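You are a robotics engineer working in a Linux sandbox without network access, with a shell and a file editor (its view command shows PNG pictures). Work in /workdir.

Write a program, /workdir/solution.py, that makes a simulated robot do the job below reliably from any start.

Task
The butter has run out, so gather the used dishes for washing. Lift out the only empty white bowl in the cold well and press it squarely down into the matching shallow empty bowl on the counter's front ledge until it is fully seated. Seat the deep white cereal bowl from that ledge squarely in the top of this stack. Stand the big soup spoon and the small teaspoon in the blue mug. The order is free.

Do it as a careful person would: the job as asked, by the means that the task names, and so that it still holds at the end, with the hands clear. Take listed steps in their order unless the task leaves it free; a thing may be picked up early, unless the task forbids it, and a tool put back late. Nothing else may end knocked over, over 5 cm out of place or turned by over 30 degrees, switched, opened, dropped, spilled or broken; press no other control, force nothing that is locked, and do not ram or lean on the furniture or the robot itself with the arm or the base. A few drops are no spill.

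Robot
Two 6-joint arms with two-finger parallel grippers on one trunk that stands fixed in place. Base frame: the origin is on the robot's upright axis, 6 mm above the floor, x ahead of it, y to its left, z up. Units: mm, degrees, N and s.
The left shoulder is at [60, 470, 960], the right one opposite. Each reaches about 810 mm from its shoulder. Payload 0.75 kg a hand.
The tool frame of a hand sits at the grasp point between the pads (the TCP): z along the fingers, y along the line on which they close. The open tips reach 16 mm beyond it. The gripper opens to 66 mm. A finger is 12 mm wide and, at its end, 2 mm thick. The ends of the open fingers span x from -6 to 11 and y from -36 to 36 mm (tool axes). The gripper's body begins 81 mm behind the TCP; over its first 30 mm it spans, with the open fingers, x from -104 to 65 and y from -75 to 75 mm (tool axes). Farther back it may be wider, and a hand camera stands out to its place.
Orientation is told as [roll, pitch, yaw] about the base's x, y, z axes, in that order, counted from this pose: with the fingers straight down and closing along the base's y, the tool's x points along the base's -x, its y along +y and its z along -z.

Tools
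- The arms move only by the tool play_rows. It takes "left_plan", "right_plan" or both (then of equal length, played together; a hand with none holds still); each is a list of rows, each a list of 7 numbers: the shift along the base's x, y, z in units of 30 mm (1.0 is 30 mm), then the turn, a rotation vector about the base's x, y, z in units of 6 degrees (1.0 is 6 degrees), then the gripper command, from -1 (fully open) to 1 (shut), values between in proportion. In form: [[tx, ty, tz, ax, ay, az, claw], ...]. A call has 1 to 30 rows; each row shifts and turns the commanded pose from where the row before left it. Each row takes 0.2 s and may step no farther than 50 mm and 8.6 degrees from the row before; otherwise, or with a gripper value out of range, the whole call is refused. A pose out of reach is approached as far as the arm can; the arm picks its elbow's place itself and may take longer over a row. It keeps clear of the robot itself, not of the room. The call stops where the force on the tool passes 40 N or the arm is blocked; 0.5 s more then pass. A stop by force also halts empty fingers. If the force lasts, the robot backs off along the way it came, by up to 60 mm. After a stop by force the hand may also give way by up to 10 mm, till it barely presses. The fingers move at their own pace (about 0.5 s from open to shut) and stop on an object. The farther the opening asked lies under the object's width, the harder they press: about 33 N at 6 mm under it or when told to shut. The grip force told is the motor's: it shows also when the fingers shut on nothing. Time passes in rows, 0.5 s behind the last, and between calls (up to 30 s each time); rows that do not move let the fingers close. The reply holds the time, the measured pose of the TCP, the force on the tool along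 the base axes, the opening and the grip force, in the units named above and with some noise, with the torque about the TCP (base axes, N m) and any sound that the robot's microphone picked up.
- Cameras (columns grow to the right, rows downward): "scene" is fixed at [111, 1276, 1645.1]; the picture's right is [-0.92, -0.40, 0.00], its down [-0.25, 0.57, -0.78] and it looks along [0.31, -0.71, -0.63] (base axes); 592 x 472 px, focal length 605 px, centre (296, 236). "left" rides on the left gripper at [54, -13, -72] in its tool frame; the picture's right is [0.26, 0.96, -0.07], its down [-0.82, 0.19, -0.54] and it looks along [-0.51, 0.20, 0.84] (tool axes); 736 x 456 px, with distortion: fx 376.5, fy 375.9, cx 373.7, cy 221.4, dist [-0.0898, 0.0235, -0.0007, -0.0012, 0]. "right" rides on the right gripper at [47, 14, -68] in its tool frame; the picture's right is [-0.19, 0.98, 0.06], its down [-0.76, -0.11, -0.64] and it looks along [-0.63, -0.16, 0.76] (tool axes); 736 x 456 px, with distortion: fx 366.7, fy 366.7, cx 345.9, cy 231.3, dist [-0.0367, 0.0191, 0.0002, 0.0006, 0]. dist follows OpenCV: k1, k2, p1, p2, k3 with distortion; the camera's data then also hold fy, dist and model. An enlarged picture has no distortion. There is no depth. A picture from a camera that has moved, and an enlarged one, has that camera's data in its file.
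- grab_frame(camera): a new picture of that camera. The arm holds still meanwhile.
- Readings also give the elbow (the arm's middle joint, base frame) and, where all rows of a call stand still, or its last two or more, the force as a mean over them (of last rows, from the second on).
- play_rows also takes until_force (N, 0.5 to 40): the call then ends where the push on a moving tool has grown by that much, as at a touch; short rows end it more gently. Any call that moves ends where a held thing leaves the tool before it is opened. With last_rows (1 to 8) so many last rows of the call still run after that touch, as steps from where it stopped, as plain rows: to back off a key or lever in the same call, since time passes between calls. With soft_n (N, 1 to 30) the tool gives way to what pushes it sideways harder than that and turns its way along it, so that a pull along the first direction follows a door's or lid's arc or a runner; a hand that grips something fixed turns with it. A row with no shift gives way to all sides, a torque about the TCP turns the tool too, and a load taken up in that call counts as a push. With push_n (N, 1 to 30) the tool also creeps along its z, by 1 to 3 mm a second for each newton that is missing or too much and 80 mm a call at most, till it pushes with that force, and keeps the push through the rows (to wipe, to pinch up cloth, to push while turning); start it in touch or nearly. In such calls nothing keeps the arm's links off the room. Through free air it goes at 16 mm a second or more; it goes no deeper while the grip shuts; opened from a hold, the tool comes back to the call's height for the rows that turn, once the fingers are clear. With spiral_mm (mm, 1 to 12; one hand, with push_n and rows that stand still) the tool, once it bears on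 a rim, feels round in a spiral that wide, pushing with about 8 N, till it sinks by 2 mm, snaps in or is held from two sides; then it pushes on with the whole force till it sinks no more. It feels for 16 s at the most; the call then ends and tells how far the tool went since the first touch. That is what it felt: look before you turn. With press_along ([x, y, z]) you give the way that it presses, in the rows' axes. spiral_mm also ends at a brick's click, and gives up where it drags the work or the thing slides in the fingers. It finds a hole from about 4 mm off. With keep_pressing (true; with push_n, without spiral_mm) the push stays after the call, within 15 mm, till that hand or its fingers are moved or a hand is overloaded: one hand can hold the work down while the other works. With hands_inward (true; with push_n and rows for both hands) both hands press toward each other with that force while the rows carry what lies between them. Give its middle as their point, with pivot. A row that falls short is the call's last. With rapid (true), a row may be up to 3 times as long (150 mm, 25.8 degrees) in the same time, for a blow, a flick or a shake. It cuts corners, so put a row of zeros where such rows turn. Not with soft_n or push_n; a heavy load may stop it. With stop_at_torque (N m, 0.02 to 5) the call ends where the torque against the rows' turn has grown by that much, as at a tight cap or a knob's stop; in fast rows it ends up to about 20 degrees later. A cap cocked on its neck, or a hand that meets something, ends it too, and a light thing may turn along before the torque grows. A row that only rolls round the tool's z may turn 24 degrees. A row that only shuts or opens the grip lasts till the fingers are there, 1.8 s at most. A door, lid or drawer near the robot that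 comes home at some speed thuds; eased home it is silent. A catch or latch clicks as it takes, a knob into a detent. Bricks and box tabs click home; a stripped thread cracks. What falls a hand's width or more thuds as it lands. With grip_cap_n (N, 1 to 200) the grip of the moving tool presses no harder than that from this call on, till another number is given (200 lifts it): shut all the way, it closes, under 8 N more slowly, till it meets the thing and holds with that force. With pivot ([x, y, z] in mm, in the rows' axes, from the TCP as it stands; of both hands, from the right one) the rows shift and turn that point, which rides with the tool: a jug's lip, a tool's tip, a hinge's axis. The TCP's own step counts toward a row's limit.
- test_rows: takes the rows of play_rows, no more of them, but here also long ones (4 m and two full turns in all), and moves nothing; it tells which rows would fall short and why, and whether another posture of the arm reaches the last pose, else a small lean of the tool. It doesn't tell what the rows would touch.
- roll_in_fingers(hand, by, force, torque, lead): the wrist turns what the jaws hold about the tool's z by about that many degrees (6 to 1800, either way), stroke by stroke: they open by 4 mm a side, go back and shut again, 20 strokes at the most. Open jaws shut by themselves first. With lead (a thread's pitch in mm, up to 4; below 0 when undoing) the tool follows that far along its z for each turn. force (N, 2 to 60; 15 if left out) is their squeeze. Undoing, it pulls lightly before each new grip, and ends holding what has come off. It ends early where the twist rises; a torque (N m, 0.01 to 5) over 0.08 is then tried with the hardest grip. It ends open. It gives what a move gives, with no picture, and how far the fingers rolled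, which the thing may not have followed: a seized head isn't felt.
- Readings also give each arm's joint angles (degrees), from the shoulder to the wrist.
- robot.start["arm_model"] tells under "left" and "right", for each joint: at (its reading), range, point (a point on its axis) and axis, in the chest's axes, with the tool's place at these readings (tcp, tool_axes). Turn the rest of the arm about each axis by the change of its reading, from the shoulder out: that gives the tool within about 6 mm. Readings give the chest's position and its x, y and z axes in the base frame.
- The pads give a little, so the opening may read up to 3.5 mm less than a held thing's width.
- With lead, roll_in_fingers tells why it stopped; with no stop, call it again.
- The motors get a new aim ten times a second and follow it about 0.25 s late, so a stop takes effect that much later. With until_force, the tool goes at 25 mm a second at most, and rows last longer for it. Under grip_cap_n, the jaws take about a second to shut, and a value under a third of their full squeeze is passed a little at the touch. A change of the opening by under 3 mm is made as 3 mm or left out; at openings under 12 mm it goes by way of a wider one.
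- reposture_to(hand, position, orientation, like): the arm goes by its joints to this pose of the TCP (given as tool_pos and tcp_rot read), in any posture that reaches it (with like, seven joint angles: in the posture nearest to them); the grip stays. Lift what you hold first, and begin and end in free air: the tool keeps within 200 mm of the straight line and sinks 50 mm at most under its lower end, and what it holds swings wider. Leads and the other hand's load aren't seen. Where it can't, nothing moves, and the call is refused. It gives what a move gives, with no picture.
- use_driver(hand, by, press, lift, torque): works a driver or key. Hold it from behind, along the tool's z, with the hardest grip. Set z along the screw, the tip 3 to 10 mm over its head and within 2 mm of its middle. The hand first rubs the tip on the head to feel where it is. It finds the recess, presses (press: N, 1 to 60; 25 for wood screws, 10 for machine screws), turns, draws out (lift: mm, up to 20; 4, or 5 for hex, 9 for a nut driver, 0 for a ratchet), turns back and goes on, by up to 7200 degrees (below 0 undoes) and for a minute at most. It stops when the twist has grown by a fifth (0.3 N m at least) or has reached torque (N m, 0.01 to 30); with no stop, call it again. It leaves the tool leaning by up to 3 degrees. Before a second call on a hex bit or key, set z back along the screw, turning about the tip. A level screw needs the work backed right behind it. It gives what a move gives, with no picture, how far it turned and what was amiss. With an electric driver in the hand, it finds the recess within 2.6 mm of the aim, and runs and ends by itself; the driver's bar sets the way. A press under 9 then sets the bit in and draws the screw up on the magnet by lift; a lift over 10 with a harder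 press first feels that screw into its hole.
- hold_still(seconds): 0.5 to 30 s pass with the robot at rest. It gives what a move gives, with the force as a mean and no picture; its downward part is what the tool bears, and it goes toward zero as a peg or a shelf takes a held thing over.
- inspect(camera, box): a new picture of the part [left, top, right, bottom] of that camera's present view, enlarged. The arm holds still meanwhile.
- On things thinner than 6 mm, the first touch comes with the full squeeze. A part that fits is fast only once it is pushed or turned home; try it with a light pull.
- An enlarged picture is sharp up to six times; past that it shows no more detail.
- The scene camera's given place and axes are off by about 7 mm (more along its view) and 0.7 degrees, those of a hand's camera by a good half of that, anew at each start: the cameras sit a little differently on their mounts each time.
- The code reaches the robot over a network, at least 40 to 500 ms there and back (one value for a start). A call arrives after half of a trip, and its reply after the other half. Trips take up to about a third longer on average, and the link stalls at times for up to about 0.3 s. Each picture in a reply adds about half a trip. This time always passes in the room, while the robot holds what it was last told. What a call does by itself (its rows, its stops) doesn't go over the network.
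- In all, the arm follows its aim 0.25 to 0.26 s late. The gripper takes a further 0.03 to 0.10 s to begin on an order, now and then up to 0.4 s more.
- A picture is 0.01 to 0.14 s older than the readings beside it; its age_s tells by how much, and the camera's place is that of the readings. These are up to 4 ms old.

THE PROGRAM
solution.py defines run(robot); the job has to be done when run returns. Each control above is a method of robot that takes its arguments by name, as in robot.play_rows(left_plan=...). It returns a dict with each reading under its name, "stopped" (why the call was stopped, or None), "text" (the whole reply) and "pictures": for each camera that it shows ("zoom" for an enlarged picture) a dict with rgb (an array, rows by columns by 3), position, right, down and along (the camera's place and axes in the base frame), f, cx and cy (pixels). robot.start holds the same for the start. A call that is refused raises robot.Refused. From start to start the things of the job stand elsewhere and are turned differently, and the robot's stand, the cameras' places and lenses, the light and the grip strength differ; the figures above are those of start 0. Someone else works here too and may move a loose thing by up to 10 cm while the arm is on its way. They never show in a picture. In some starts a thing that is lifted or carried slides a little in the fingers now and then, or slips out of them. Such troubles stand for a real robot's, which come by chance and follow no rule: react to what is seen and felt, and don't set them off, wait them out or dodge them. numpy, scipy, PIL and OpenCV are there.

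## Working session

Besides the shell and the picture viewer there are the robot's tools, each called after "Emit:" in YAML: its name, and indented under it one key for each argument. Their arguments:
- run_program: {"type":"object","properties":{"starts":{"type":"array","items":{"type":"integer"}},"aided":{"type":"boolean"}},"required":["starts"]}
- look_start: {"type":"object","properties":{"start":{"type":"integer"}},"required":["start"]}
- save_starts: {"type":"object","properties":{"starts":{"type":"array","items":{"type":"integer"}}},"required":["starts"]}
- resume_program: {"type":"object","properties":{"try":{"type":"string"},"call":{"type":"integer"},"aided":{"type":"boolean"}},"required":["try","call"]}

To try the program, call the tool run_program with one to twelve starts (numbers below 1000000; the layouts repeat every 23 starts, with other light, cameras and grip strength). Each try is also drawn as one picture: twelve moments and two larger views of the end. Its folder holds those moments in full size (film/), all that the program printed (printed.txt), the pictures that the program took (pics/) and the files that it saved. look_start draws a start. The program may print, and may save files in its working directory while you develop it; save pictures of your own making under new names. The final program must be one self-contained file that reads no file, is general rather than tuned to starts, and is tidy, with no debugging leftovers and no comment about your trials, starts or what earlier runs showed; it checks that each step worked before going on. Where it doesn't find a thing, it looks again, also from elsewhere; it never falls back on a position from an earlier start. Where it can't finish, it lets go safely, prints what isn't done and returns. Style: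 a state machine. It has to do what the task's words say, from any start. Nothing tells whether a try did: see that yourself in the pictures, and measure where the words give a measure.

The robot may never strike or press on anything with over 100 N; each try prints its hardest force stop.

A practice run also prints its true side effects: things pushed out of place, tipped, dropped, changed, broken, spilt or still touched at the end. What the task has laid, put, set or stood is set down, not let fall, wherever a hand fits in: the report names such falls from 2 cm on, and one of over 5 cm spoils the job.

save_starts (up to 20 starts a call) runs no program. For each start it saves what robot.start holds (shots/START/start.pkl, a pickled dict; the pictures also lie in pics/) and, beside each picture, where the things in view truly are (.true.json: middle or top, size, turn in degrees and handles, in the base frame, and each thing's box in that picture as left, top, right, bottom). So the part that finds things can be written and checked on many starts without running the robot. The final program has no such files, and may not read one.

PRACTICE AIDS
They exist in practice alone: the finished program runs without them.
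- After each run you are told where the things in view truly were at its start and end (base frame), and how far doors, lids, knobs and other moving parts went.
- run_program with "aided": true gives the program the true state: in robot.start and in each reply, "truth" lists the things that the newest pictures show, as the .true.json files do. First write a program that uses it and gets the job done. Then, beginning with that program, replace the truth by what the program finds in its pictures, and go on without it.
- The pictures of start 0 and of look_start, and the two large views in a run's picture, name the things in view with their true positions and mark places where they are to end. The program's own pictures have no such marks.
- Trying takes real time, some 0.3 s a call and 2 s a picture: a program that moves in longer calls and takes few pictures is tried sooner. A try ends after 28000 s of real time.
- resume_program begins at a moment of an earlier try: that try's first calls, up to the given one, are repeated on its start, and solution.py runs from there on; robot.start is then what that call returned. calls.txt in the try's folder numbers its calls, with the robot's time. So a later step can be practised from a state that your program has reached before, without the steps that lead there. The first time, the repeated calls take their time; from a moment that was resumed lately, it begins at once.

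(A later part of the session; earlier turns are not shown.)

```bash
cd /workdir && cat src/g_room.py
```

```text
# ------------------------------------------------------------------ looking round

def well_edge(pictures, middle, inward):
    """The well's near edge, where the dark ledge ends: a point on it and the way across."""
    angle, distance = bearing(inward), 130.0
    shades = [np.log(blur(picture.rgb.mean(2), 1.0) + 10) for picture in pictures]
    for angles, distances, step in ((np.arange(-45, 46, 1.5), np.arange(-70, 100, 3.0), 5.0),
                                    (np.arange(-2, 2.1, 0.25), np.arange(-6, 6.1, 0.5), 1.2)):
        ways = heading(angle + angles)[:, None, None]
        feet = middle - ways * (distance + distances)[:, None, None]
        lines = feet + np.cross(UP, ways) * np.arange(-250, 251, 10.0)[:, None]
        score, count = 0, 1
        for picture, shade in zip(pictures, shades):
            before, beyond = lines - ways * step, lines + ways * step
            seen = picture.sees(before) & picture.sees(beyond) & (((feet - picture.pose.p) * ways).sum(-1) > 0)
            rise = np.clip(picture.sample(shade, beyond) - picture.sample(shade, before), -1.5, 1.5)
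            score, count = score + (rise * seen).sum(2), count + seen.sum(2)
        best = np.unravel_index(score.argmax(), score.shape)
        if score[best] < 0.3 * count[best] + 5:
            raise Setback("the well's edge is not seen")
        angle, distance = angle + angles[best[0]], distance + distances[best[1]]
    return middle - heading(angle) * distance, heading(angle)


def mug_handle(pictures, mug):
    """The way the mug's handle points: where it is blue beside the mug in all pictures."""
    bend = np.radians(np.arange(-60, 61, 20))[:, None, None]
    points = mug.rim + AROUND * (MUG.radius + 4 + 27 * np.cos(bend)) + UP * (29 * np.sin(bend) - 42)
    blue, count = 0, 3
    for picture in pictures:
        seen = picture.without([mug.hull]).sees(points)
        blue += (np.clip(blueness(picture.sample(blur(picture.rgb, 1.0), points)), -0.05, 0.15) * seen).sum(0)
        count += seen.sum(0)
    return AROUND[gaussian_filter1d(blue / count, 2, mode="wrap").argmax()]


class Room:
    """Takes the pictures and keeps track of where things are."""

    def __init__(self, robot):
        self.robot = robot
        self.survey = Survey({side: Kinematics(robot.start, side) for side in SIDES})
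        self.arms = {side: Arm(robot, side, self.survey, self.obstacles) for side in SIDES}
        self.scene = Picture(robot.start["pictures"]["scene"], "scene")
        self.base = Dish(self.survey, "shallow bowl", SHALLOW)
        self.cereal = Dish(self.survey, "cereal bowl", DEEP)
        self.butter = Dish(self.survey, "butter bowl", SHALLOW, WELL_GUESS)
        self.mug = Dish(self.survey, "blue mug", MUG)
        self.dishes = [self.base, self.cereal, self.butter, self.mug]
        self.spoons = [Spoon("teaspoon", TEASPOON), Spoon("soup spoon", SOUP_SPOON)]
        self.stack = self.base
        self.counter, self.handle, self.others, self.calibrated = None, None, {}, []

    @property
    def known(self):
        return [dish for dish in self.dishes if dish.known]

    @property
    def on_ledge(self):
        return [dish for dish in self.known if dish.height > 0]

    def on_counter(self, point):
        return level(point) + UP * self.survey.counter

    def things(self):
        """The shapes of the loose things, by name."""
        things = {dish.name: Drum(dish.rim, dish.shape.radius) for dish in self.known}
        things.update({spoon.name: spoon.rod for spoon in self.spoons if spoon.pose})
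        if self.mug.known and self.handle is not None:
            for down in (22, 45, 66):
                root = self.mug.rim - UP * down + self.handle * (MUG.radius + 12)
                things["handle", down] = Rod(root, root + self.handle * 13, 15)
        return {**things, **self.others}

    def obstacles(self, side=None):
        """The things and the counter and, for the arm on one side, the other arm."""
        obstacles = {**self.things(), "counter": self.counter or Drum(self.on_counter(UP), 5000)}
        for other in self.arms.values():
            if side and other.side != side:
                _, elbow, wrist = other.kinematics.chain(other.told_joints)
                obstacles.update(arm=Rod(elbow, wrist, 50), hand=Rod(wrist, other.told.apply([0, 0, -80]), 120))
        return obstacles

    def shoot(self, camera, box=None):
        """A new picture, in which what the robot itself hides counts as not seen."""
        if box:
            data = self.robot.inspect(camera=camera, box=box)["pictures"]["zoom"]
        else:
            data = self.robot.grab_frame(camera=camera)["pictures"][camera]
        arm = self.arms.get(camera)
        picture = Picture(data, camera, arm.told, arm.told_joints, arm.gap) if arm else Picture(data, camera)
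        picture.pose = self.survey.camera_pose(picture)
        if camera == "scene":
            for arm in self.arms.values():
                picture.hide_balls(arm.body(arm.pose) + [0, 0, 0, 5])
                for finger in arm.pose.apply(finger_sections(arm.gap, 4)):
                    picture.hide(np.vstack(finger))
        return picture

    def zoom(self, point, half):
        """An enlarged picture of the scene camera's, `half` to each side of a point."""
        self.scene.pose = self.survey.camera_pose(self.scene)
        reach = np.minimum(half / self.scene.pixel_size(point) / self.scene.size[1], 0.49) * self.scene.size
        middle = np.clip(self.scene.project(point), reach, self.scene.size - reach)
        return self.shoot("scene", [int(v) for v in (*(middle - reach), *(middle + reach))])

    def look(self, arm, target, distance, *angles):
        if not len(arm.load):
            arm.opening = FULL_GAP
        arm.travel(arm.view_of(target, distance, *angles))
        return self.shoot(arm.side)

    def park(self, *arms):
        for arm in arms:
            rest = Pose(arm.kinematics.shoulder + [240, 0, 200], FINGERS_DOWN)
            if norm(arm.pose.p - rest.p) > 25:
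                arm.travel(rest, 50)

    def use(self, arm):
        """Makes an arm ready for work, with the other one out of its way."""
        self.park(*(other for other in self.arms.values() if other is not arm))
        if self.calibrated and arm not in self.calibrated:
            self.calibrate(arm)
        return arm

    def nearest_arm(self, *points):
        return min(self.arms.values(),
                   key=lambda arm: max(map(arm.distance_to, points)) - 150 * (arm in self.calibrated))

    def sweep(self, targets):
        """Yields a hand's picture of each of these places that can be viewed, and the place."""
        for target in targets:
            arm = self.nearest_arm(target)
            if arm.distance_to(target) < 850:
                yield self.look(self.use(arm), target, 330), target

    def is_free(self, rim, dish):
        """Whether no other dish is known to be where this one would have its rim."""
        share = 0.25 if dish.fallen else 0.8
        return all(norm(level(rim - other.rim)) > share * (dish.shape.radius + other.shape.radius)
                   or abs(rim[2] - other.rim[2]) > 90 for other in self.known if other is not dish)

    def spot_dishes(self, picture, centre, half, dishes):
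        """Searches a picture for those of the dishes whose places aren't known."""
        for dish in dishes:
            if dish.known:
                continue
            if self.stack.known and picture.camera == "scene":
                centre, half = self.stack.rim, 520
            at = self.on_counter(centre) + UP * dish.height
            if dish is self.mug:
                fits = filter(None, [mug_in(picture, at, half)])
            elif dish.height < 0:
                fits = [fit for score, fit in bowls_in(picture, [SHALLOW], at, half)
                        if score > 0.25 and is_empty(picture, SHALLOW, fit.pose)
                        and self.is_free(picture.onto(fit.pose.p, at[2] + 145), dish)]
            else:
                fits = [fit for score, fit in bowls_in(picture, [SHALLOW, DEEP], at, half) if score > 0.42]
            for fit in fits:
                if not dish.known and self.is_free(fit.pose.p, dish):
                    dish.put(fit.pose, dish.height, 2 if dish is self.mug else 15)
                    dish.note(picture, fit)
        self.survey.solve()
        return all(dish.known for dish in dishes)

    def seek_dishes(self, dishes):
        """Searches for dishes with the scene camera, and then with the hands' from place to place."""
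        ahead = np.array([500.0, 0, 0])
        if self.spot_dishes(self.shoot("scene"), ahead, 1000, dishes):
            return
        places = [self.on_counter(arm.kinematics.shoulder + heading(way) * far)
                  for arm in self.arms.values() for way in (-40, 0, 40) for far in (400, 600)]
        near = self.known[0].rim if self.known else ahead
        for picture, place in self.sweep(sorted(places, key=lambda place: norm(place - near))):
            if self.spot_dishes(picture, place, 350, dishes):
                return
        raise Setback("not found: " + ", ".join(dish.name for dish in dishes if not dish.known))

    def unhidden(self, dish, picture):
        """The picture without the parts in which the ledge or a nearer dish hides this one."""
        eye = picture.pose.p
        hulls = [other.hull for other in self.on_ledge if norm(other.rim - eye) < norm(dish.rim - eye)]
        return picture.without(hulls + (self.counter.tiles if self.counter and dish.height < 0 else []))

    def sight(self, dish, picture, reach, rise, least):
        """How a picture shows a dish that is within `reach` of its known place, or None."""
        picture, swing = self.unhidden(dish, picture), turn_vector(dish.pose.R)
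        if picture.sees(dish.pose.apply(AROUND * dish.shape.radius)).mean() < least - reach / 300:
            return None
        rise, tilt = (30, 5) if dish.fallen else (rise, 2)
        for score, pose in ring_candidates(picture, dish.shape, dish.rim, reach, rise, 3, swing):
            fit = fit_vessel(picture, dish.shape, pose, shift=(60, 60, rise), tilt=tilt)
            if not (fit and fit.seen > least and self.is_free(fit.pose.p, dish)
                    and abs(fit.pose.p[2] - dish.rim[2]) < 2 * rise + 10):
                continue
            if dish is self.mug and norm(pose.p - dish.rim) > 45 and wall_blueness(picture, pose.p) < 0.03:
                continue
            clarity = fit.support + score / fit.seen
            if dish.height > 0 and clarity > (0.95 if picture.apart(fit.pose.p, dish.rim) < 6 else 1.12):
                return fit
            if dish.height < 0 and clarity > 0.85 and is_empty(picture, dish.shape, fit.pose):
                return fit
        return None

    def observe(self, picture, dishes, reach=115.0, rise=10.0, least=0.4):
        """Learns from a picture where these dishes stand. Returns those that it shows."""
        fits = {dish: self.sight(dish, picture, reach, rise, least) for dish in dishes}
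        notes = {dish: dish.note(picture, fit) for dish, fit in fits.items() if fit}
        self.survey.solve()
        for dish, sighting in notes.items():
            dish.known = True
            if picture.apart(dish.rim, dish.rim - self.survey.difference(sighting)[:3]) > 5:
                self.survey.sightings = [s for s in self.survey.sightings if s is not sighting]
                dish.put(sighting.fit.pose, dish.height, 2)
                dish.note(picture, sighting.fit)
                self.survey.solve()
                if dish is self.mug and self.handle is not None:
                    self.handle = mug_handle([picture], dish)
        picture.pose = self.survey.camera_pose(picture)
        return list(notes)

    def locate(self, dish, arm):
        """Finds a dish afresh: about where it was, else wherever it is."""
        for view in ((300, 0, 10, 0), (330, 60, 10, 15), (300, -60, 20, -10)):
            if dish in self.observe(self.look(arm, dish.rim, *view), self.known):
                return
            if not self.observe(self.zoom(dish.rim, 220), [dish], 160):
                break
        self.park(arm)
        if not self.observe(self.zoom(dish.rim, 220), [dish], 160):
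            dish.known = False
            self.seek_dishes([dish])
            self.observe(self.look(arm, dish.rim, 300), self.known)

    def find_again(self, dish, arm):
        """Finds a dish that a laden arm hides, and brings the arm back if the dish is where it was."""
        pose, rim = arm.pose, dish.rim
        arm.travel(arm.aside(self.sight_line(rim)), 20)
        if not self.observe(self.zoom(rim, 220), [dish], 160):
            raise Setback(f"the {dish.name} is not seen")
        if norm(dish.rim - rim) < 15:
            arm.travel(pose, 20)

    def seek_fallen(self, bowl, lost):
        """Searches between a bowl's old place and where it was lost. Returns whether it lies outside the stack."""
        lost = self.on_counter(lost)
        self.park(*self.arms.values())
        middle = (lost + self.on_counter(bowl.rim)) / 2
        places = [bowl.rim + UP * 15, lost + UP * 75, middle - UP * 70, self.stack.rim + UP * 15]
        views = itertools.chain(((self.zoom(place, 240), place) for place in places), self.sweep(places))
        for picture, place in views:
            self.observe(picture, self.on_ledge, 45)
            for fit in fallen_bowls_in(picture, bowl.shape, place, 160):
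                rim = fit.pose.p
                if all(picture.apart(rim, dish.rim) > 35 for dish in self.known):
                    bowl.fallen = True
                    bowl.put(fit.pose, rim[2] - self.survey.counter, 20)
                    bowl.note(picture, fit)
                    self.observe(self.zoom(rim, 130), [bowl], 30)
                    return True
        return False

    def sight_line(self, point):
        return Rod(point, self.scene.pose.p, 0)

    def stands_still(self, dish, picture):
        """Whether a picture shows enough of a dish's outline just where it is known to be."""
        fit = fit_vessel(self.unhidden(dish, picture), dish.shape, dish.pose, 7, (3, 3, 2), 0.5)
        return bool(fit) and fit.support > 0.6 and norm(fit.pose.p - dish.rim) < 8

    def calibrate(self, arm):
        """Looks at the ledge from several sides, which shows the errors of the arm's readings."""
        dishes = sorted(self.on_ledge, key=lambda dish: abs(arm.distance_to(dish.rim) - 450))
        dishes = dishes[:1] + [dish for dish in dishes[1:] if arm.distance_to(dish.rim) < 750]
        pictures, sightings = [], 0
        for k, view in enumerate(((330, 0, 15, 0), (300, 65, 0, 20), (270, 110, 30, 0),
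                                  (280, -10, -5, -22), (270, -75, 25, -10), (250, 0, 35, 15))):
            with contextlib.suppress(Setback):
                pictures.append(self.look(arm, dishes[k % len(dishes)].rim, *view))
                sightings += len(self.observe(pictures[-1], self.on_ledge, 115, 30 if sightings < 4 else 10))
        if sightings < 3:
            raise Setback(f"the {arm.side} camera doesn't see the dishes")
        for picture in pictures:
            picture.pose = self.survey.camera_pose(picture)
        self.calibrated.append(arm)
        return pictures

    def tell_bowls_apart(self):
        """Of the two bowls on the ledge, the one with the higher rim is the cereal bowl."""
        if self.base.height > self.cereal.height:
            bowls, poses = (self.base, self.cereal), (self.cereal.pose, self.base.pose)
            self.survey.sightings = [s for s in self.survey.sightings if s.size not in [b.name for b in bowls]]
            for bowl, pose in zip(bowls, poses):
                bowl.put(pose, bowl.shape.height, 15)
            for bowl in bowls:
                self.observe(self.zoom(bowl.rim, 120), [bowl], 40, 25)
            return True
        return False

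    def map_out(self):
        """Finds the dishes, the well's edge and the mug's handle."""
        self.seek_dishes(self.dishes)
        for dish in self.dishes:
            self.observe(self.zoom(dish.rim, dish.shape.radius + 45), [dish], 60, 25)
        self.tell_bowls_apart()
        well = self.zoom(self.butter.rim, 240)
        pictures = self.calibrate(self.use(self.nearest_arm(self.butter.rim)))
        if self.tell_bowls_apart():
            for picture in pictures:
                self.observe(picture, [self.base, self.cereal])
        for dish in self.on_ledge:
            dish.expect(dish.pose, dish.shape.height, 0.7)
        self.butter.expect(self.butter.pose, WELL_GUESS + SHALLOW.height, 2.5)
        self.survey.solve()
        for picture in (well, *pictures):
            picture.pose = self.survey.camera_pose(picture)
        self.counter = Counter(*well_edge([p.without([dish.hull for dish in self.on_ledge]) for p in pictures],
                                          self.on_counter(self.butter.rim),
                                          self.butter.rim - (self.base.rim + self.cereal.rim) / 2))
        self.handle = mug_handle(pictures, self.mug)
        self.spot_food(well)

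    def spot_food(self, picture):
        """Notes the heaped bowls round the butter bowl, and the trays at its foot."""
        rim = self.butter.rim
        self.others["food"] = Drum(rim - UP * 10, 1000)
        picture = self.unhidden(self.butter, picture).without([self.butter.hull])
        heaps = [(score, other.p) for score, other in ring_candidates(picture, SHALLOW, rim, 230, 2, 4)
                 if 1.9 < norm(other.p - rim) / SHALLOW.radius < 3.2 and self.counter.beyond_edge(other.p) > 50
                 and not is_empty(picture, SHALLOW, other)]
        for k, (score, other) in enumerate(heaps):
            if score > max(0.2, 0.8 * heaps[0][0]):
                self.others["heaped bowl", k] = Drum(other + UP * 35, SHALLOW.radius)

    def held_bowl(self, arm, shape, held):
        """How the scene camera shows a bowl to sit in a hand, or None; it also finds the stack again."""
        guess = arm.pose.times(held)
        picture = self.zoom((guess.p + self.stack.rim) / 2, 170)
        slides = np.outer([0, 10, 20], arm.pose.R[:, 2])
        fit = fit_tilted(picture, shape, guess, arm.pose.p, (4, 4, 3), 0.7, slides)
        hull = (fit.pose if fit else guess).apply(shape.skin * 1.05)
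        seen = self.observe(picture.without([hull]), [self.stack], least=0.25)
        return (arm.pose.inverse().times(fit.pose) if fit else None), bool(seen)

    def add_to_stack(self, bowl):
        bowl.shape, bowl.fallen = bowl.shape.nested_in(self.stack.shape), False
        bowl.put(self.stack.pose, bowl.shape.height, 2)
        self.stack.known, self.stack = False, bowl

    def top_of_stack(self, arm):
        """The pose of the stack's top bowl, from the far half of its rim, where no other rim is beside it."""
        bowl = self.stack
        self.park(arm)
        for view in (None, (300, 0, 40, 0), (300, 40, 25, 25)):
            picture = self.look(arm, bowl.rim, *view) if view else self.zoom(bowl.rim, 130)
            self.observe(picture, [bowl])
            near = bowl.shape.skin[bowl.shape.skin @ unit(level(picture.pose.p - bowl.rim)) > 10]
            fit = fit_tilted(picture.without([bowl.rim + 1.15 * near]), bowl.shape, bowl.pose, bowl.rim + UP * 25,
                             (10, 10, 3), 0.78)
            if fit and fit.seen > 0.4:
                return fit.pose
        self.locate(bowl, arm)
        raise Setback(f"it can't be seen how the {bowl.name} sits")

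    def spot_spoons(self, picture, centre, half, spoons, least=0.42):
        """Searches a picture for these spoons lying on the counter. Returns those that it shows."""
        others = [spoon for spoon in self.spoons if spoon.pose and spoon not in spoons]
        picture = picture.without([thing.hull for thing in self.on_ledge + others])
        rated = [(fit.quality - 0.05 * sum(norm(fit.pose.p - place) < 15 for place in spoon.missed_at), fit.pose, spoon)
                 for spoon in spoons
                 for fit in spoons_in(picture, spoon.shape, self.on_counter(centre), half, self.counter.bears)]
        found = []
        for quality, pose, spoon in sorted(rated, key=lambda entry: -entry[0]):
            if quality > 0.24 and spoon not in found and all(other.rod.distance(pose.p) > 5 for other in found):
                spoon.hunches.append((quality, pose))
                if quality > least:
                    spoon.pose, spoon.in_mug = pose, False
                    found.append(spoon)
        return found

    def seek_spoons(self, wanted, near=None):
        """Searches for a spoon round a place and then all along the ledge; notes the other one on the way."""
        counter = self.counter
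        middle = self.on_counter(self.mug.rim - counter.inward * counter.beyond_edge(self.mug.rim))
        away = counter.along * np.sign((self.mug.rim - self.stack.rim) @ counter.along)
        axes = np.array([away, -counter.inward * counter.LEDGE_DEPTH])
        first = [] if near is None else self.on_counter(near) + [(0, 0), (-90, 0.15), (90, -0.15)] @ axes
        zooms = ((self.zoom(place, 190), place) for place in middle + [(-20, 0.6), (220, 0.5)] @ axes)
        places = middle + [(280, 0.7), (60, 0.75), (-150, 0.75), (190, 0.3), (0, 0.2), (420, 0.4), (200, -0.2),
                           (-320, 0.7), (-250, 0.2), (-520, 0.5)] @ axes
        wanted.hunches = []
        for picture, place in itertools.chain(self.sweep(first), zooms, self.sweep(places)):
            self.observe(picture, self.on_ledge)
            missing = [spoon for spoon in self.spoons if not spoon.pose and spoon is not wanted]
            if wanted in self.spot_spoons(picture, place, 180, [wanted, *missing]):
                return True
        return False

    def locate_spoon(self, spoon, arm):
        """Finds a spoon afresh from close by, first with its length across the picture."""
        place = spoon.pose.p
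        across = (bearing(spoon.pose.R[:, 0]) - arm.bearing_to(place)) % 180 - 90
        for view in ((280, 0.7 * across), (310, 0, 25)):
            picture = self.look(arm, place, *view)
            self.observe(picture, self.on_ledge)
            if self.spot_spoons(picture, place, 25, [spoon], 0.35) or self.spot_spoons(picture, place, 130, [spoon]):
                return
        spoon.missed_at.append(place)
        spoon.pose = None
        raise Setback(f"the {spoon.name} is not where it was", place)

    def free_side_of_mug(self):
        """The way from the mug's middle that leads away from a spoon standing in it."""
        return sum((unit(level(spoon.pose.R[:, 2])) for spoon in self.spoons if spoon.in_mug), ZERO)

    def mug_picture(self):
        """The mug and what stands in it, with no arm and no arm's shadow near."""
        self.park(*self.arms.values())
        return self.zoom(self.mug.rim + UP * 10, 140)

    def sight_in_mug(self, spoon):
        """Whether a spoon's handle is seen to stick out of the mug; notes which way it leans."""
        picture = self.mug_picture()
        if not self.observe(picture, [self.mug]):
            return False
        poses = [standing_poses(spoon.shape, self.mug, -slid * way, gap, [way])[0]
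                 for way in heading(bearing(-spoon.pose.R[:, 2]) + np.arange(-120, 121, 3.0))
                 for slid in range(-10, 31, 5) for gap in (-8, -2)]
        pose = risen_handle(picture, spoon.backdrop, spoon.shape, poses)
        spoon.pose = pose or spoon.pose
        return bool(pose)

    def sight_handle(self, spoon, picture):
        """Corrects a spoon's place sideways from a close picture. Returns whether its handle is there."""
        fit = max((fit_spoon(picture, spoon.shape, spoon.pose.shifted(spoon.pose.R[:, 1] * aside))
                   for aside in (-10, -5, 0, 5, 10)), key=lambda fit: fit.handle)
        if fit.handle < 0.3:
            return False
        point = spoon.shape.handle_point(HANDLE_SHARE * spoon.shape.length)
        spoon.pose = spoon.pose.shifted(spoon.pose.R[:, 1] * spoon.pose.local(fit.pose.apply(point))[1])
        return True
```

View /workdir/runs/035_start96/film.png

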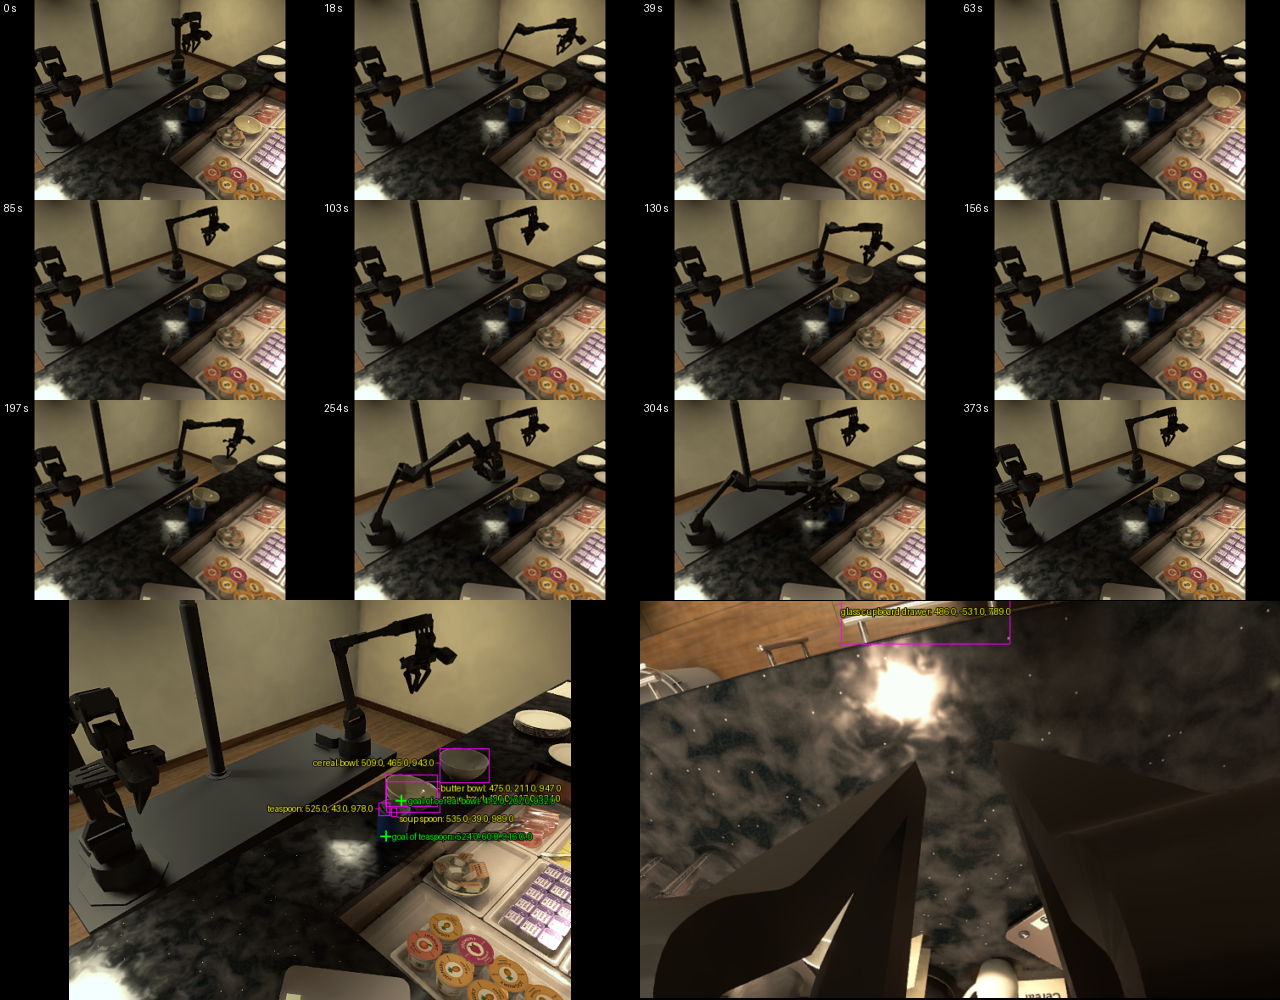

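```bash
cd /workdir && cat > dev/gaps.py <<'EOF'
import re,sys,glob
rows=[]
for f in sorted(glob.glob('/workdir/runs/*/log.txt')):
    run=f.split('/')[-2]
    if run<sys.argv[1]: continue
    state=None; item=None; seq=[]; on=False
    def flush():
        global seq
        if seq: rows.append((run,cur,seq))
        seq=[]
    cur=None
    for l in open(f):
        m=re.match(r'STATE (\w+) (.*?) ?call',l)
        if m:
            state,item=m.groups()
            if state not in('take_bowl','carry_bowl','nest_bowl'): 
                flush(); on=False
            elif on: seq.append(state[0].upper())
            continue
        m=re.match(r'\s+play (\d+) ([lr]) (\d+) .*gap ([\d.]+)',l)
        if m and state in('take_bowl','carry_bowl','nest_bowl'):
            g=float(m.group(4))
            if state=='take_bowl' and m.group(3)=='0' and g<25 and not on:
                on=True; cur=item
            elif on and state=='nest_bowl' and m.group(3)=='0':
                flush(); on=False
            if on: seq.append(g)
    flush()
n=0
for run,item,seq in rows:
    gs=[g for g in seq if not isinstance(g,str)]
    n+=1
    if max(gs)-gs[0]>1.5 or gs[0]-min(gs)>1.5:
        out=[];last=None
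        for g in seq:
            if g!=last: out.append(str(g))
            last=g
        print(run,item[:6],' '.join(out))
print(n)
EOF
python dev/gaps.py 010
```

```text
011_start6 butter 10.9 5.8 4.2 C 4.2 N 4.2
012_start19 butter 20.7 11.6 4.4 3.3 C 3.4 N 3.4
012_start22 butter 7.1 4.4 C 4.4 N 4.4
012_start22 cereal 4.1 C 0.0
012_start4 butter 7.4 4.8 4.5 C 4.5 4.6 N 4.6
012_start9 butter 14.2 8.4 4.1 4.0 C 4.0 N 4.1
013_start0 butter 5.1 3.7 3.5 C 3.5 N 3.5
013_start0 cereal 3.4 C 4.5 N 0.0
013_start2 butter 17.0 8.3 4.2 3.8 C 3.8 4.2 N 4.2
013_start9 butter 19.4 7.0 4.7 4.1 4.0 C 4.0 N 4.0
014_start10 butter 12.3 5.9 4.0 C 4.0 N 4.0
014_start12 butter 5.3 4.0 9.9 3.4 C 3.4 N 3.4
014_start7 butter 17.0 7.4 5.2 C 4.1 N 4.1
014_start8 butter 6.9 4.2 C 4.2 N 4.2
015_start1 butter 14.6 6.8 4.9 0.0
015_start1 butter 11.4 6.0 4.9 C 4.9 N 4.9
015_start10 butter 10.3 4.4 3.7 C 3.7 N 3.7
015_start17 butter 6.6 4.8 C 4.8 N 4.8
015_start18 butter 17.4 9.6 4.7 4.3 C 4.7 N 4.7
016_start1 butter 15.1 6.0 4.4 C 3.4 N 3.4
016_start10 butter 11.2 5.1 3.3 C 3.3 N 3.3
017_start40 butter 7.4 4.3 3.9 C 3.9 N 3.9
017_start41 butter 17.0 9.0 4.0 C 4.2 N 4.2
017_start41 cereal 11.0 4.8 C 4.5 3.5 N 3.2 3.0 3.5 3.0 4.0 5.0
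017_start42 butter 17.1 0.0
017_start42 butter 7.7 5.6 C 5.6 N 5.6
018_start46 butter 6.1 4.5 C 4.5 N 4.5
018_start47 butter 15.2 6.8 4.9 C 4.9 N 4.9
018_start48 butter 20.1 9.3 3.7 3.6 3.7 3.6 C 3.6 3.7 N 3.7
018_start50 butter 6.9 4.3 C 4.3 N 4.3
019_start51 butter 5.8 4.0 C 4.0
019_start52 butter 12.6 6.3 4.9 C 4.6
019_start52 butter 12.5 5.5 3.8 C 3.8 N 3.8 3.6 3.4
020_start53 butter 17.3 7.4 4.6 C 4.6 N 4.6
020_start54 butter 9.5 4.6 4.4 C 4.4 4.6 4.4 N 4.4
020_start54 cereal 10.0 10.1 9.6 C 9.6 N 9.6 3.6 3.4 3.1
020_start55 butter 20.2 8.1 4.6 4.1 C 3.5 N 3.5
020_start56 butter 11.6 5.4 4.4 C 4.4 N 4.4
020_start57 butter 4.1 4.0 0.0
021_start63 butter 7.0 4.1 C 4.1 N 4.1
021_start64 butter 14.3 5.1 4.6 4.3 C 4.6 N 4.6 4.3
021_start65 butter 20.1 11.8 5.0 3.4 C 3.4 N 3.4
021_start65 cereal 9.9 C 3.4 3.1 N 3.1
021_start67 butter 5.1 4.0 8.4 0.0
021_start67 butter 4.2 0.0
021_start68 butter 7.5 4.6 C 4.6 N 4.6
021_start70 butter 12.0 5.5 4.2 3.5 C 3.4 N 3.4
021_start71 butter 16.6 10.3 3.8 3.3 C 3.4 N 3.4
021_start71 cereal 9.4 C 3.0 N 3.0
021_start73 butter 6.5 4.2 C 4.2 N 4.2
023_start75 butter 20.7 11.5 4.8 4.5 C 4.5 N 4.5
023_start76 butter 13.5 6.2 4.3 C 4.3 N 4.3
023_start76 cereal 10.1 C 2.9 N 2.9
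023_start77 butter 10.8 6.2 4.7 C 4.7 N 4.7
023_start78 butter 20.0 8.9 5.1 4.1 C 4.1 N 4.1
023_start79 butter 10.8 5.3 3.2 3.4 C 3.4 N 3.4
023_start79 cereal 9.9 3.0 C 3.0 N 3.0
023_start80 cereal 10.2 3.4 C 3.4 N 3.4 3.1
023_start84 cereal 9.2 3.0 C 3.0 N 3.0
023_start85 butter 7.0 4.8 4.2 C 4.2 N 4.2
023_start86 butter 7.3 4.5 C 4.5 N 4.5
024_start77 butter 10.5 5.9 4.7 4.0 C 4.0 N 4.0
024_start84 cereal 10.0 C 3.0 N 3.0
024_start85 butter 7.3 4.5 3.9 C 3.9 N 3.9
026_start111 butter 18.3 12.5 5.5 3.5 C 3.5 N 3.5
026_start73 butter 6.8 4.5 C 4.5 N 4.5
026_start77 butter 11.2 5.9 4.7 0.0
026_start77 butter 10.2 4.0 C 4.0
026_start77 butter 6.8 4.3 4.0 C 4.0 4.3 4.0 4.3
028_start111 butter 18.3 10.5 4.7 3.9 C 3.5 3.1 N 3.1
028_start73 butter 6.2 4.0 C 4.0 N 4.0
028_start77 butter 10.5 4.3 3.7 C 3.7 N 3.7
031_start113 butter 7.3 5.9 4.5 C 4.5 4.2 N 4.2
031_start117 butter 17.2 8.4 4.0 C 4.0 N 4.0
031_start119 butter 6.8 4.9 4.6 C 4.6 N 4.6
032_start77 butter 6.8 4.7 C 4.7 N 4.7
032_start87 butter 11.3 5.9 3.8 C 3.8 N 3.8
032_start88 butter 21.4 11.5 5.8 3.8 C 3.8 3.5 N 3.5
032_start89 butter 5.7 4.5 4.0 C 4.0 N 4.0
032_start92 butter 6.2 4.4 C 4.4 N 4.4
032_start93 butter 8.9 5.3 4.3 C 4.3 N 4.3 4.0
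032_start94 butter 18.9 9.6 4.1 C 4.1 N 4.1
032_start96 butter 7.4 4.7 4.3 0.0
032_start96 butter 7.4 4.3 C 4.3 N 4.3
033_start77 butter 8.1 4.3 4.0 3.4 C 3.4 N 3.4
033_start89 butter 5.2 4.3 C 4.0 3.4 3.3 N 3.3
033_start96 butter 8.6 5.1 4.7 C 4.7 4.3 3.9 N 3.9
034_start77 butter 7.8 4.7 4.3 C 4.3 N 4.3
034_start88 butter 20.2 11.5 0.0
034_start88 butter 9.0 5.1 4.2 C 4.2 3.8 N 3.8
034_start89 butter 5.7 4.3 4.2 4.0 3.9 3.4 C 3.4 N 3.4
034_start96 butter 7.4 4.7 4.3 C 4.3 3.9 N 3.9
035_start111 butter 20.3 11.3 4.3 3.5 C 3.5 N 3.5
035_start78 butter 20.8 8.1 4.9 3.8 C 3.8 N 3.8
035_start78 cereal 10.8 0.0
035_start85 butter 5.6 3.9 C 3.9 N 3.9
035_start91 butter 6.4 4.6 C 4.6 N 4.6
035_start94 butter 18.5 7.4 4.1 0.0
035_start94 butter 5.9 3.7 3.3 C 3.3 N 3.3 3.7
035_start96 butter 7.4 4.7 5.9 C 5.9 N 5.9
035_start96 cereal 9.8 19.9 C 19.1 4.3 3.1 4.3
035_start96 cereal 9.4 C 3.5
035_start98 butter 10.3 5.2 4.3 C 4.3 N 4.3
035_start99 butter 11.0 5.0 4.0 0.0
230
```

```bash
cd /workdir && cat src/h_plans.py && cat src/z_dev.py
```

```text
# ------------------------------------------------------------------ choosing grasps

RIM_GAP, HANDLE_GAP = 40.0, 34.0
HANDLE_SHARE = 0.29  # where a spoon is pinched, as a share of its length from the handle's end
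MUG_DEPTH, MUG_BORE = 88.0, 35.0
OVER_MUG = MUG_DEPTH + 22

# `pose` is the tool's; `held` is the thing's pose in the tool frame once the fingers have squared it up.
Grasp = namedtuple("Grasp", "score clearance pose held")


def rim_pinch(dish, flip, azimuth, steeper, pitch, skew):
    """The tool's pose to pinch a bowl's wall, and how it then holds the bowl.

    The pads are `steeper` than the wall and `skew` to the rim, and the fingers are pitched in their plane.
    """
    out, around = heading(azimuth), heading(azimuth + 90)
    wall = turn(around * dish.shape.slant)
    closing = flip * wall @ out
    fingers = turn(closing * pitch) @ wall @ -UP
    square = np.column_stack([np.cross(closing, fingers), closing, fingers])
    R = turn(wall @ UP * skew) @ turn(-around * steeper) @ square
    lip = out * (dish.shape.radius - 2)
    past = dish.shape.bite / np.cos(np.radians(pitch)) ** 0.5 - TIP
    return dish.pose.times(Pose(lip + R[:, 2] * past, R)), Pose(lip + fingers * past, square).inverse()


def bowl_grasp(arm, dish):
    """The best way for this arm to pinch a bowl: clear of things, and as square to the wall as can be."""
    obstacles = arm.obstacles(arm.side)

    def rated(flip, angles):
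        pose, held = rim_pinch(dish, flip, *angles)
        slack = arm.slack(pose)
        if slack < 0.5:
            return Grasp(-1000 - arm.distance_to(pose.apply([0, 0, -200])), -1000, pose, held)
        clearance = arm.clearance([pose, arm.raised(pose, 50)], obstacles, RIM_GAP, [dish.name, "food"]).min()
        score = 30 * np.tanh(clearance / 16) + min(clearance, 0) + min(slack, 12) / 4
        return Grasp(score - np.abs(angles) @ [0, 0.25, 0.1, 0.2], clearance, pose, held)

    seeds = [(flip, np.array(angles, float)) for flip, *angles in itertools.product(
        (1, -1), range(0, 360, 15), (0, 25), range(-45, 46, 15), (0,))]
    seeds.sort(key=lambda seed: -rated(*seed).score)
    chance, results = np.random.default_rng(0), []
    for flip, angles in seeds[:5]:
        best = rated(flip, angles)
        for spread in np.geomspace(9, 1, 220):
            tried = np.clip(angles + chance.normal(0, spread, 4), [-720, -10, -50, -25], [720, 45, 50, 25])
            grasp = rated(flip, tried)
            if grasp.score > best.score:
                best, angles = grasp, tried
        results.append(best)
    return max(results, key=lambda grasp: grasp.score)


def handiest(room, arm, held, places, dish, above, least=3.0):
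    """Of these poses for a held thing in a dish, the best to come down to from `above` higher, with its score.

    It is the better, the less the arm hides the dish from the scene camera.
    """
    obstacles, sight, best = room.obstacles(arm.side), {"sight": room.sight_line(dish.rim)}, (-np.inf, None)
    touching = [dish.name, "counter", *(spoon.name for spoon in room.spoons if spoon.in_mug and dish is room.mug)]
    for place in places:
        pose = place.times(held.inverse())
        way = [pose.shifted(UP * by) for by in (0, above / 2, above)]
        slack = arm.slack(*way)
        clearance = arm.clearance(way, obstacles, 20, touching).min() if slack > least else 0
        if clearance > 4:
            score = (min(clearance, 30) + min(slack, 25) - np.abs(arm.joints_at(pose) - arm.told_joints).max() / 15
                     + min(arm.clearance(way[1:], sight, 20, sight).min() - 45, 0) / 4)
            best = max(best, (score, place), key=lambda entry: entry[0])
    return best


def placing_pose(room, arm, held, places, dish, above):
    place = handiest(room, arm, held, places, dish, above)[1]
    if not place:
        raise Setback(f"the {arm.side} arm has no room at the {dish.name}")
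    return place


def all_round(point):
    return [Pose(point, turn([0, 0, yaw])) for yaw in range(0, 360, 10)]


def handle_pinch(shape, flip, pitch, roll, share):
    """The tool's pose in a lying spoon's frame: tips on the counter, fingers pitched towards the head."""
    fingers, closing = turn([roll, 0, 0]) @ turn([0, -pitch, 0]) @ -UP, turn([roll, 0, 0]) @ [0, flip, 0]
    R = np.column_stack([np.cross(closing, fingers), closing, fingers])
    heel = [FINGER[0, 2] if flip * pitch > 0 else FINGER[0, 1], 0, TIP]
    return Pose(np.array([(share - 0.5) * shape.length, 0, 0]) - R @ heel, R)


def standing_poses(shape, mug, aside=ZERO, gap=6.0, ways=AROUND[::4]):
    """Poses of a spoon on the mug's floor, `aside` from its middle, with its back `gap` from the rim."""
    poses = []
    for way in ways:
        lean = np.degrees(np.arctan2(MUG_BORE - gap - aside @ way - shape.tip[2], MUG_DEPTH))
        R = turn([0, 0, bearing(-way)]) @ turn([0, 90 - lean, 0])
        poses.append(Pose(mug.rim - UP * MUG_DEPTH + aside - R @ shape.tip, R))
    return poses


def pose_in_mug(room, arm, shape, held):
    """The pose in which to stand a held spoon: as clear of the rim and of the other spoon as the arm can reach."""
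    for aside, gap in ((8, 6), (6, 2), (0, 0)):
        places = standing_poses(shape, room.mug, aside * room.free_side_of_mug(), gap)
        place = handiest(room, arm, held, places, room.mug, OVER_MUG)[1]
        if place:
            return place
    raise Setback(f"the {arm.side} arm has no room at the mug")


def showing_poses(room, arm, tool):
    """Two poses near this one in which the scene camera sees a hanging spoon from beside the hand."""
    sight, inward = unit(level(tool.p - room.scene.pose.p)), -heading(arm.bearing_to(tool.p))
    across, obstacles, rated = unit(inward - sight * (inward @ sight)), room.obstacles(arm.side), [(-1, [tool, tool])]
    for yaw, back in itertools.product(range(-90, 91, 10), (0, 50, 100)):
        pose = swung(tool, tool.p, UP * yaw).shifted(inward * back)
        poses = [pose.shifted(55 * across), pose]
        slack = arm.slack(*poses)
        if slack > 5 and arm.clearance(poses, obstacles).min() > 20:
            side_on = min(abs(pose.R[:, 1] @ sight), 0.85)
            rated.append((side_on - abs(yaw) / 300 - back / 1000 + min(slack, 20) / 150, poses))
    return top_rated(rated)


def clear_of_rim(tool, mug):
    """The tool's pose, raised if its fingers would come down on the mug's rim."""
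    points = tool.apply(finger_sections(20, 60).reshape(-1, 3)) - mug.rim
    over_wall = np.abs(norm(level(points)) - (MUG.radius + MUG_BORE) / 2) < 6
    return tool.shifted(UP * np.max(3 - points[over_wall, 2], initial=0))


def standing_pinches(room, arm, shape):
    """The pinches with which an arm can stand a spoon in the mug, each with its merit."""
    pinches = []
    for flip, pitch in itertools.product((1, -1), (34, 28, 20, 10, 1)):
        pinch = handle_pinch(shape, flip, pitch, 0, HANDLE_SHARE - 0.04 * (pitch < 15))
        score, place = handiest(room, arm, pinch.inverse(), standing_poses(shape, room.mug), room.mug, OVER_MUG, 13)
        if place:
            pinches.append((pinch, score / 2 - abs(pitch - 26) / 3))
    return pinches


def shifting_pinches(shape):
    """The pinches that are good enough to lay a spoon elsewhere, each with its merit."""
    return [(handle_pinch(shape, flip, pitch, roll, share), -abs(roll) / 2 - abs(pitch) / 8 - 20 * abs(share - 0.45))
            for flip, pitch, roll, share in itertools.product(
                (1, -1), range(-39, 42, 10), (0, -10, 10, -20, 20, -32, 32), (0.55, 0.42, 0.3, 0.12))
            if HANDLE_GAP / 2 * np.sin(np.radians(abs(roll))) < shape.handle_point(share * shape.length)[2] - 1]


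def spoon_grasp(arm, pose, pinches, obstacles, least):
    """The best of these pinches for a spoon lying in this pose that keeps `least` from things, or None."""
    grasps = []
    for pinch, merit in pinches:
        tool = pose.times(pinch)
        slack = arm.slack(tool)
        if slack > 4:
            clearance = arm.clearance([tool, arm.raised(tool, 45)], obstacles, HANDLE_GAP, ["counter"]).min()
            if clearance > least:
                score = merit + 25 * np.tanh(clearance / 15) + min(slack, 12)
                grasps.append(Grasp(score, clearance, tool, pinch.inverse()))
    return max(grasps, key=lambda grasp: grasp.score, default=None)


def free_spots(room, spoon):
    """Yields poses in which a spoon would lie clear of all else on the ledge, the nearest first."""
    things = [thing for name, thing in room.things().items() if name != spoon.name]
    spots = [Pose(point, turn([0, 0, yaw]) @ spoon.pose.R) for yaw in range(-150, 181, 30)
             for point in plane_grid(room.on_counter(room.mug.rim), 320, 40).reshape(-1, 3)]
    for spot in sorted(spots, key=lambda s: norm(s.p - spoon.pose.p) + angle_between(s.R[:, 0], spoon.pose.R[:, 0])):
        outline = spot.apply(spoon.shape.outline[::4])
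        depth = -room.counter.beyond_edge(outline)
        if (30 < depth.min() and depth.max() < room.counter.LEDGE_DEPTH - 30
                and all(thing.distance(outline).min() > 30 for thing in things)):
            yield spot


def spoon_plan(room, spoon, present=None):
    """Which arm takes a spoon and how, and where it lays it if it can't go to the mug at once."""
    arms = list(room.arms.values())
    obstacles = {name: thing for name, thing in room.obstacles().items() if name != spoon.name}
    pinches = {arm: standing_pinches(room, arm, spoon.shape) for arm in arms}

    def ranked(grasps):
        return sorted(((arm, grasp) for arm, grasp in zip(arms, grasps) if grasp),
                      key=lambda pair: -pair[1].score - 12 * (pair[0] in room.calibrated) - 60 * (pair[0] is present))

    for arm, grasp in ranked(spoon_grasp(arm, spoon.pose, pinches[arm], obstacles, 12) for arm in arms):
        return arm, grasp, None
    rough = shifting_pinches(spoon.shape)
    for arm, grasp in ranked(spoon_grasp(arm, spoon.pose, rough, obstacles, 2) for arm in arms):
        for spot in free_spots(room, spoon):
            if (spoon_grasp(arm, spot, [(grasp.held.inverse(), 0)], obstacles, 15)
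                    and any(all(spoon_grasp(taker, spot.shifted(off), pinches[taker], obstacles, 15)
                                for off in 15 * AROUND[::30]) for taker in {arm, *room.calibrated})):
                return arm, grasp, spot
    raise Setback(f"the {spoon.name} can't be taken where it lies")




import pickle, time, traceback
np.set_printoptions(precision=1, suppress=True, linewidth=220)
def log(*a):
    with open('log.txt','a') as f: print(*a,file=f)
TN={'shallow bowl':'spare bowl','blue mug':'mug'}
class Dev: T={}; fresh={}; calls=0; job=None; n=0; t=0
def note_truth(r):
    Dev.fresh={}
    for t in r.get('truth') or []:
        if 'centre' in t and 'size' in t:
            if t['name']=='mug' and t['size'][2]!=95: continue
            if t['name']=='mug' and 'cereal bowl' in Dev.T and norm(np.subtract(t['centre'],Dev.T.get('spare bowl',Dev.T['cereal bowl'])['centre']))>(480 if 'spare bowl' in Dev.T else 680): continue
            old=Dev.T.get(t['name']); Dev.T[t['name']]=Dev.fresh[t['name']]=t
            if old and t['name'] in ('mug','spare bowl','butter bowl','cereal bowl','teaspoon','soup spoon') and (norm(np.subtract(t['centre'],old['centre']))>1.9 or abs(t['tilt']-old['tilt'])>1):
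                log('  TRUE',t['name'],t['centre'],'moved',np.subtract(t['centre'],old['centre']),'yaw',t['yaw'],'tilt',t['tilt'],'z',t['foot_top_z'])
def rim_of(n):
    t=Dev.T[n]; f=np.array([*t['centre'][:2],t['foot_top_z'][1]])
    if n=='mug': f-=18.4*heading(t['yaw'])
    return f
class Spy:
    def __init__(s,robot): s.r=robot; s.start=robot.start; s.Refused=robot.Refused; note_truth(robot.start); note_truth(robot.start)
    def __getattr__(s,k):
        def f(**kw):
            r=getattr(s.r,k)(**kw); Dev.calls+=1; Dev.t=r.get('time',Dev.t)
            if r.get('pictures'): note_truth(r)
            if r.get('stopped') and 'passed its limit' not in r['stopped']: log('  STOPPED',r['stopped'][:250])
            for l in r.get('text','').split('\n'):
                if 'sound' in l or 'heard' in l: log('  SOUND',l[:200])
            return r
        return f
_play=Arm.play
def play(self,poses,rest=0,**o):
    r='SLIP'
    try:
        r=_play(self,poses,rest,**o); return r
    finally: log('     play',Dev.calls,self.side[0],len(poses),o or '','at',self.pose.p,'err',(self.pose.p-poses[-1].p) if len(poses) else '',turn_vector(self.pose.R@poses[-1].R.T) if len(poses) else '','F',self.force,'bend',round(self.told_joints[2]-self.kinematics.crank),'gap',self.gap,(r or '').replace('(the readings are from after the stop); the commanded pose is now the measured one','').replace('the force on the tool passed its limit','FORCE'))
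Arm.play=play
def wrap(cls,name,after):
    f=getattr(cls,name)
    def g(self,*a,**k):
        r=f(self,*a,**k); after(self,r,*a); return r
    setattr(cls,name,g)
def keep(pic,tag,**extra):
    d=dict(pic.__dict__); d.update(pose=tuple(pic.pose),told=tuple(pic.told),tool=pic.tool and tuple(pic.tool),rgb=pic.rgb.astype(np.uint8),tone=None,soft=None,free=pic.free.astype(np.uint8))
    j=Dev.job; room=j.room
    pickle.dump(dict(pic=d,T=dict(Dev.T),tool=j.arm and tuple(j.arm.pose),held=j.held and tuple(j.held),item=getattr(j.item,'name',''),rims={x.name:x.rim for x in room.known},counter=room.counter and tuple(room.counter),handle=room.handle,spoons={s.name:(tuple(s.pose),s.in_mug) for s in room.spoons if s.pose},**extra),open(f'k{Dev.calls:03d}_{tag}.pkl','wb'))
def held_err(tag):
    j=Dev.job; n=getattr(j.item,'name','')
    if n in Dev.fresh and j.arm and len(j.arm.load):
        P=j.arm.pose.times(j.held); t=Dev.fresh[n]; c=P.apply([0,0,t['size'][2]/2*(1 if 'spoon' in n else -1)])
        log('  HELD',tag,n,'err',c-t['centre'],'in tool',(c-t['centre'])@j.arm.pose.R,'tilt',round(angle_between(P.R[:,2],UP),1),t['tilt'])
def shot(self,pic,*a): keep(pic,Dev.state+'_'+pic.camera[0]); held_err('pic')
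wrap(Room,'shoot',shot)
wrap(Room,'sight',lambda s,f,dish,pic,*a: f and log('    sight',pic.camera,dish.name,f'{f.support:.2f} {f.seen:.2f}',f.pose.p-dish.rim,turn_vector(f.pose.R)[:2]))
def still(s,r,dish,pic):
    f=fit_vessel(s.unhidden(dish,pic),dish.shape,dish.pose,7,(3,3,2),.5); log('  still',pic.camera,r,f and f'{f.support:.2f} {f.seen:.2f} {f.pose.p-dish.rim}')
wrap(Room,'stands_still',still)
wrap(Room,'spot_food',lambda s,r,pic: log('  food',[(d.top-s.butter.rim)@np.array([s.counter.inward,s.counter.along]).T for d in s.others.values()],'wall',round(s.counter.beyond_edge(s.butter.rim))))
def spoon_err(sp):
    if sp.name not in Dev.T or not sp.pose: return ''
    t=Dev.T[sp.name]; return f"{sp.name} err {-sp.pose.local(t['centre'])+[0,0,t['size'][2]/2]} yaw {(bearing(sp.pose.R[:,0])-t['yaw']+180)%360-180:.1f}"
wrap(Room,'spot_spoons',lambda s,r,*a: log('  spoons',*[spoon_err(x) or x.name for x in r]))
wrap(Room,'sight_handle',lambda s,r,sp,pic: log('  handle',r,spoon_err(sp)))
_si=spoons_in
def spoons_in(*a):
    r=_si(*a); log('    quality',a[1].length,[round(float(f.quality),2) for f in sorted(r,key=lambda f:-f.quality)[:3]]); return r
_rh=risen_handle
def risen_handle(pic,bg,sh,poses):
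    r=_rh(pic,bg,sh,poses); im=np.repeat((pic.changes_since(bg)*255).astype(np.uint8)[...,None],3,2)
    if r:
        for u in pic.project(r.apply([sh.handle_point(k) for k in range(0,int(sh.length-85),6)])): cv2.circle(im,np.rint(u).astype(int).tolist(),1,(0,0,255),-1)
    cv2.imwrite(f'risen{Dev.calls}.png',np.hstack([pic.rgb[...,::-1].astype(np.uint8),im])); return r
_sl=hanging_spoon
_tr=top_rated
def top_rated(p):
    p=list(p); Dev.top=max([x[0] for x in p if x[1] is not None],default=0); return _tr(p)
def hanging_spoon(pics,tools,sh,held):
    r=_sl(pics,tools,sh,held); t=Dev.fresh.get(Dev.job.item.name); P=r and tools[1].times(r)
    log('  slid',f'{Dev.top:.2f} side {abs(tools[1].R[:,1]@unit(level(tools[1].p-pics[1].pose.p))):.2f}',r and f'along {held.local(UP*10)[0]-r.local(UP*10)[0]:.0f} pitch {turn_vector(held.R.T@r.R)[1]:.0f}',r and t and f"ERR {P.local(t['centre'])[0]:.0f} {P.tilt-t['tilt']:.0f}")
    im=np.repeat((pics[1].changes_since(pics[0])*255).astype(np.uint8)[...,None],3,2)
    for tool in tools:
        for u in pics[1].project(tool.times(r or held).apply(sh.outline)): cv2.circle(im,np.rint(u).astype(int).tolist(),0,(0,0,255),-1)
    cv2.imwrite(f'hang{Dev.calls}.png',np.hstack([pics[1].rgb[...,::-1].astype(np.uint8),im]))
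    return r
wrap(Room,'sight_in_mug',lambda s,r,sp: log('  in mug',r,spoon_err(sp)))
wrap(Room,'held_bowl',lambda s,r,arm,sh,held: log('  held_bowl',r[0] and (r[0].p-held.p,round(angle_between(r[0].R[:,2],held.R[:,2]),1)),'stack seen',r[1]))
wrap(Room,'top_of_stack',lambda s,r,arm: log('  top tilt',np.degrees(r.R[:2,2]),'true',Dev.T.get(s.stack.name,{}).get('tilt')))
wrap(Arm,'press',lambda s,r,f,t: f>10 and log('  pressed',f,'at',round(s.pose.apply([2.5,0,16])[2]-Dev.job.item.rim[2]+Dev.job.item.shape.depth,1)))
wrap(Arm,'ease_down',lambda s,r,z: log('  eased',round(s.pose.p[2]-z,1),s.force))
wrap(Room,'seek_fallen',lambda s,r,b,a: log('  FALLEN',r,b.rim,round(b.pose.tilt,1),Dev.T.get(b.name)))
wrap(Room,'find_again',lambda s,r,b,a: log('  AGAIN',b.name))
def report(room):
    log('  ERR',*[f'{d.name[:4]}{d.place[1]} {d.rim-rim_of(TN.get(d.name,d.name))}'+(f' FALLEN centre {d.pose.apply([0,0,-d.shape.height/2])} tilt {d.pose.tilt:.0f}' if d.fallen else '') for d in room.known if TN.get(d.name,d.name) in Dev.T],'counter',round(room.survey.counter,1))
def state_logger(name):
    f=getattr(Job,name)
    def g(self):
        Dev.state=name; log('STATE',name,getattr(self.item,'name',''),'call',Dev.calls,'t',Dev.t,'cpu',round(time.process_time()))
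        try: r=f(self)
        except Exception as e:
            log('SETBACK',repr(e)); raise
        if name in ('look_round','find_bowl','find_spoon','carry_bowl','carry_spoon'): report(self.room); held_err('end')
        if name.startswith('find') and self.grasp:
            g_=self.grasp; log('  GRASP',self.arm.side,f'{g_.score:.0f} clear {g_.clearance:.0f}',g_.pose.p,'fingers',g_.held.R[2],'q',self.arm.joints_at(g_.pose),'turns',turn_vector(g_.pose.times(g_.held).R)[:2],'relay',self.place.p if name=='find_spoon' and self.place else None)
        return r
    setattr(Job,name,g)
for n in list(vars(Job)):
    if n.endswith(('_bowl','_spoon','_round')) or n in ('recover','finish','put_back','put_down'): state_logger(n)
def run(robot):
    Dev.job=Job(Spy(robot))
    if SKIP_BOWLS: del Dev.job.todo[Dev.job.room.butter],Dev.job.todo[Dev.job.room.cereal]
    if ONLY_BUTTER:
        for k in (Dev.job.room.cereal,*Dev.job.room.spoons): del Dev.job.todo[k]
    Dev.job.run()
ONLY_BUTTER=False
SKIP_BOWLS=False
FAULTS={}
def faulty(name):
    f=getattr(Job,name)
    def g(self):
        key=(name,self.item.name)
        if FAULTS.get(key,0)>0:
            FAULTS[key]-=1; log('SETBACK injected',key); raise Setback('injected')
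        return f(self)
    setattr(Job,name,g)
for n in ('nest_bowl','stand_spoon'): faulty(n)
```

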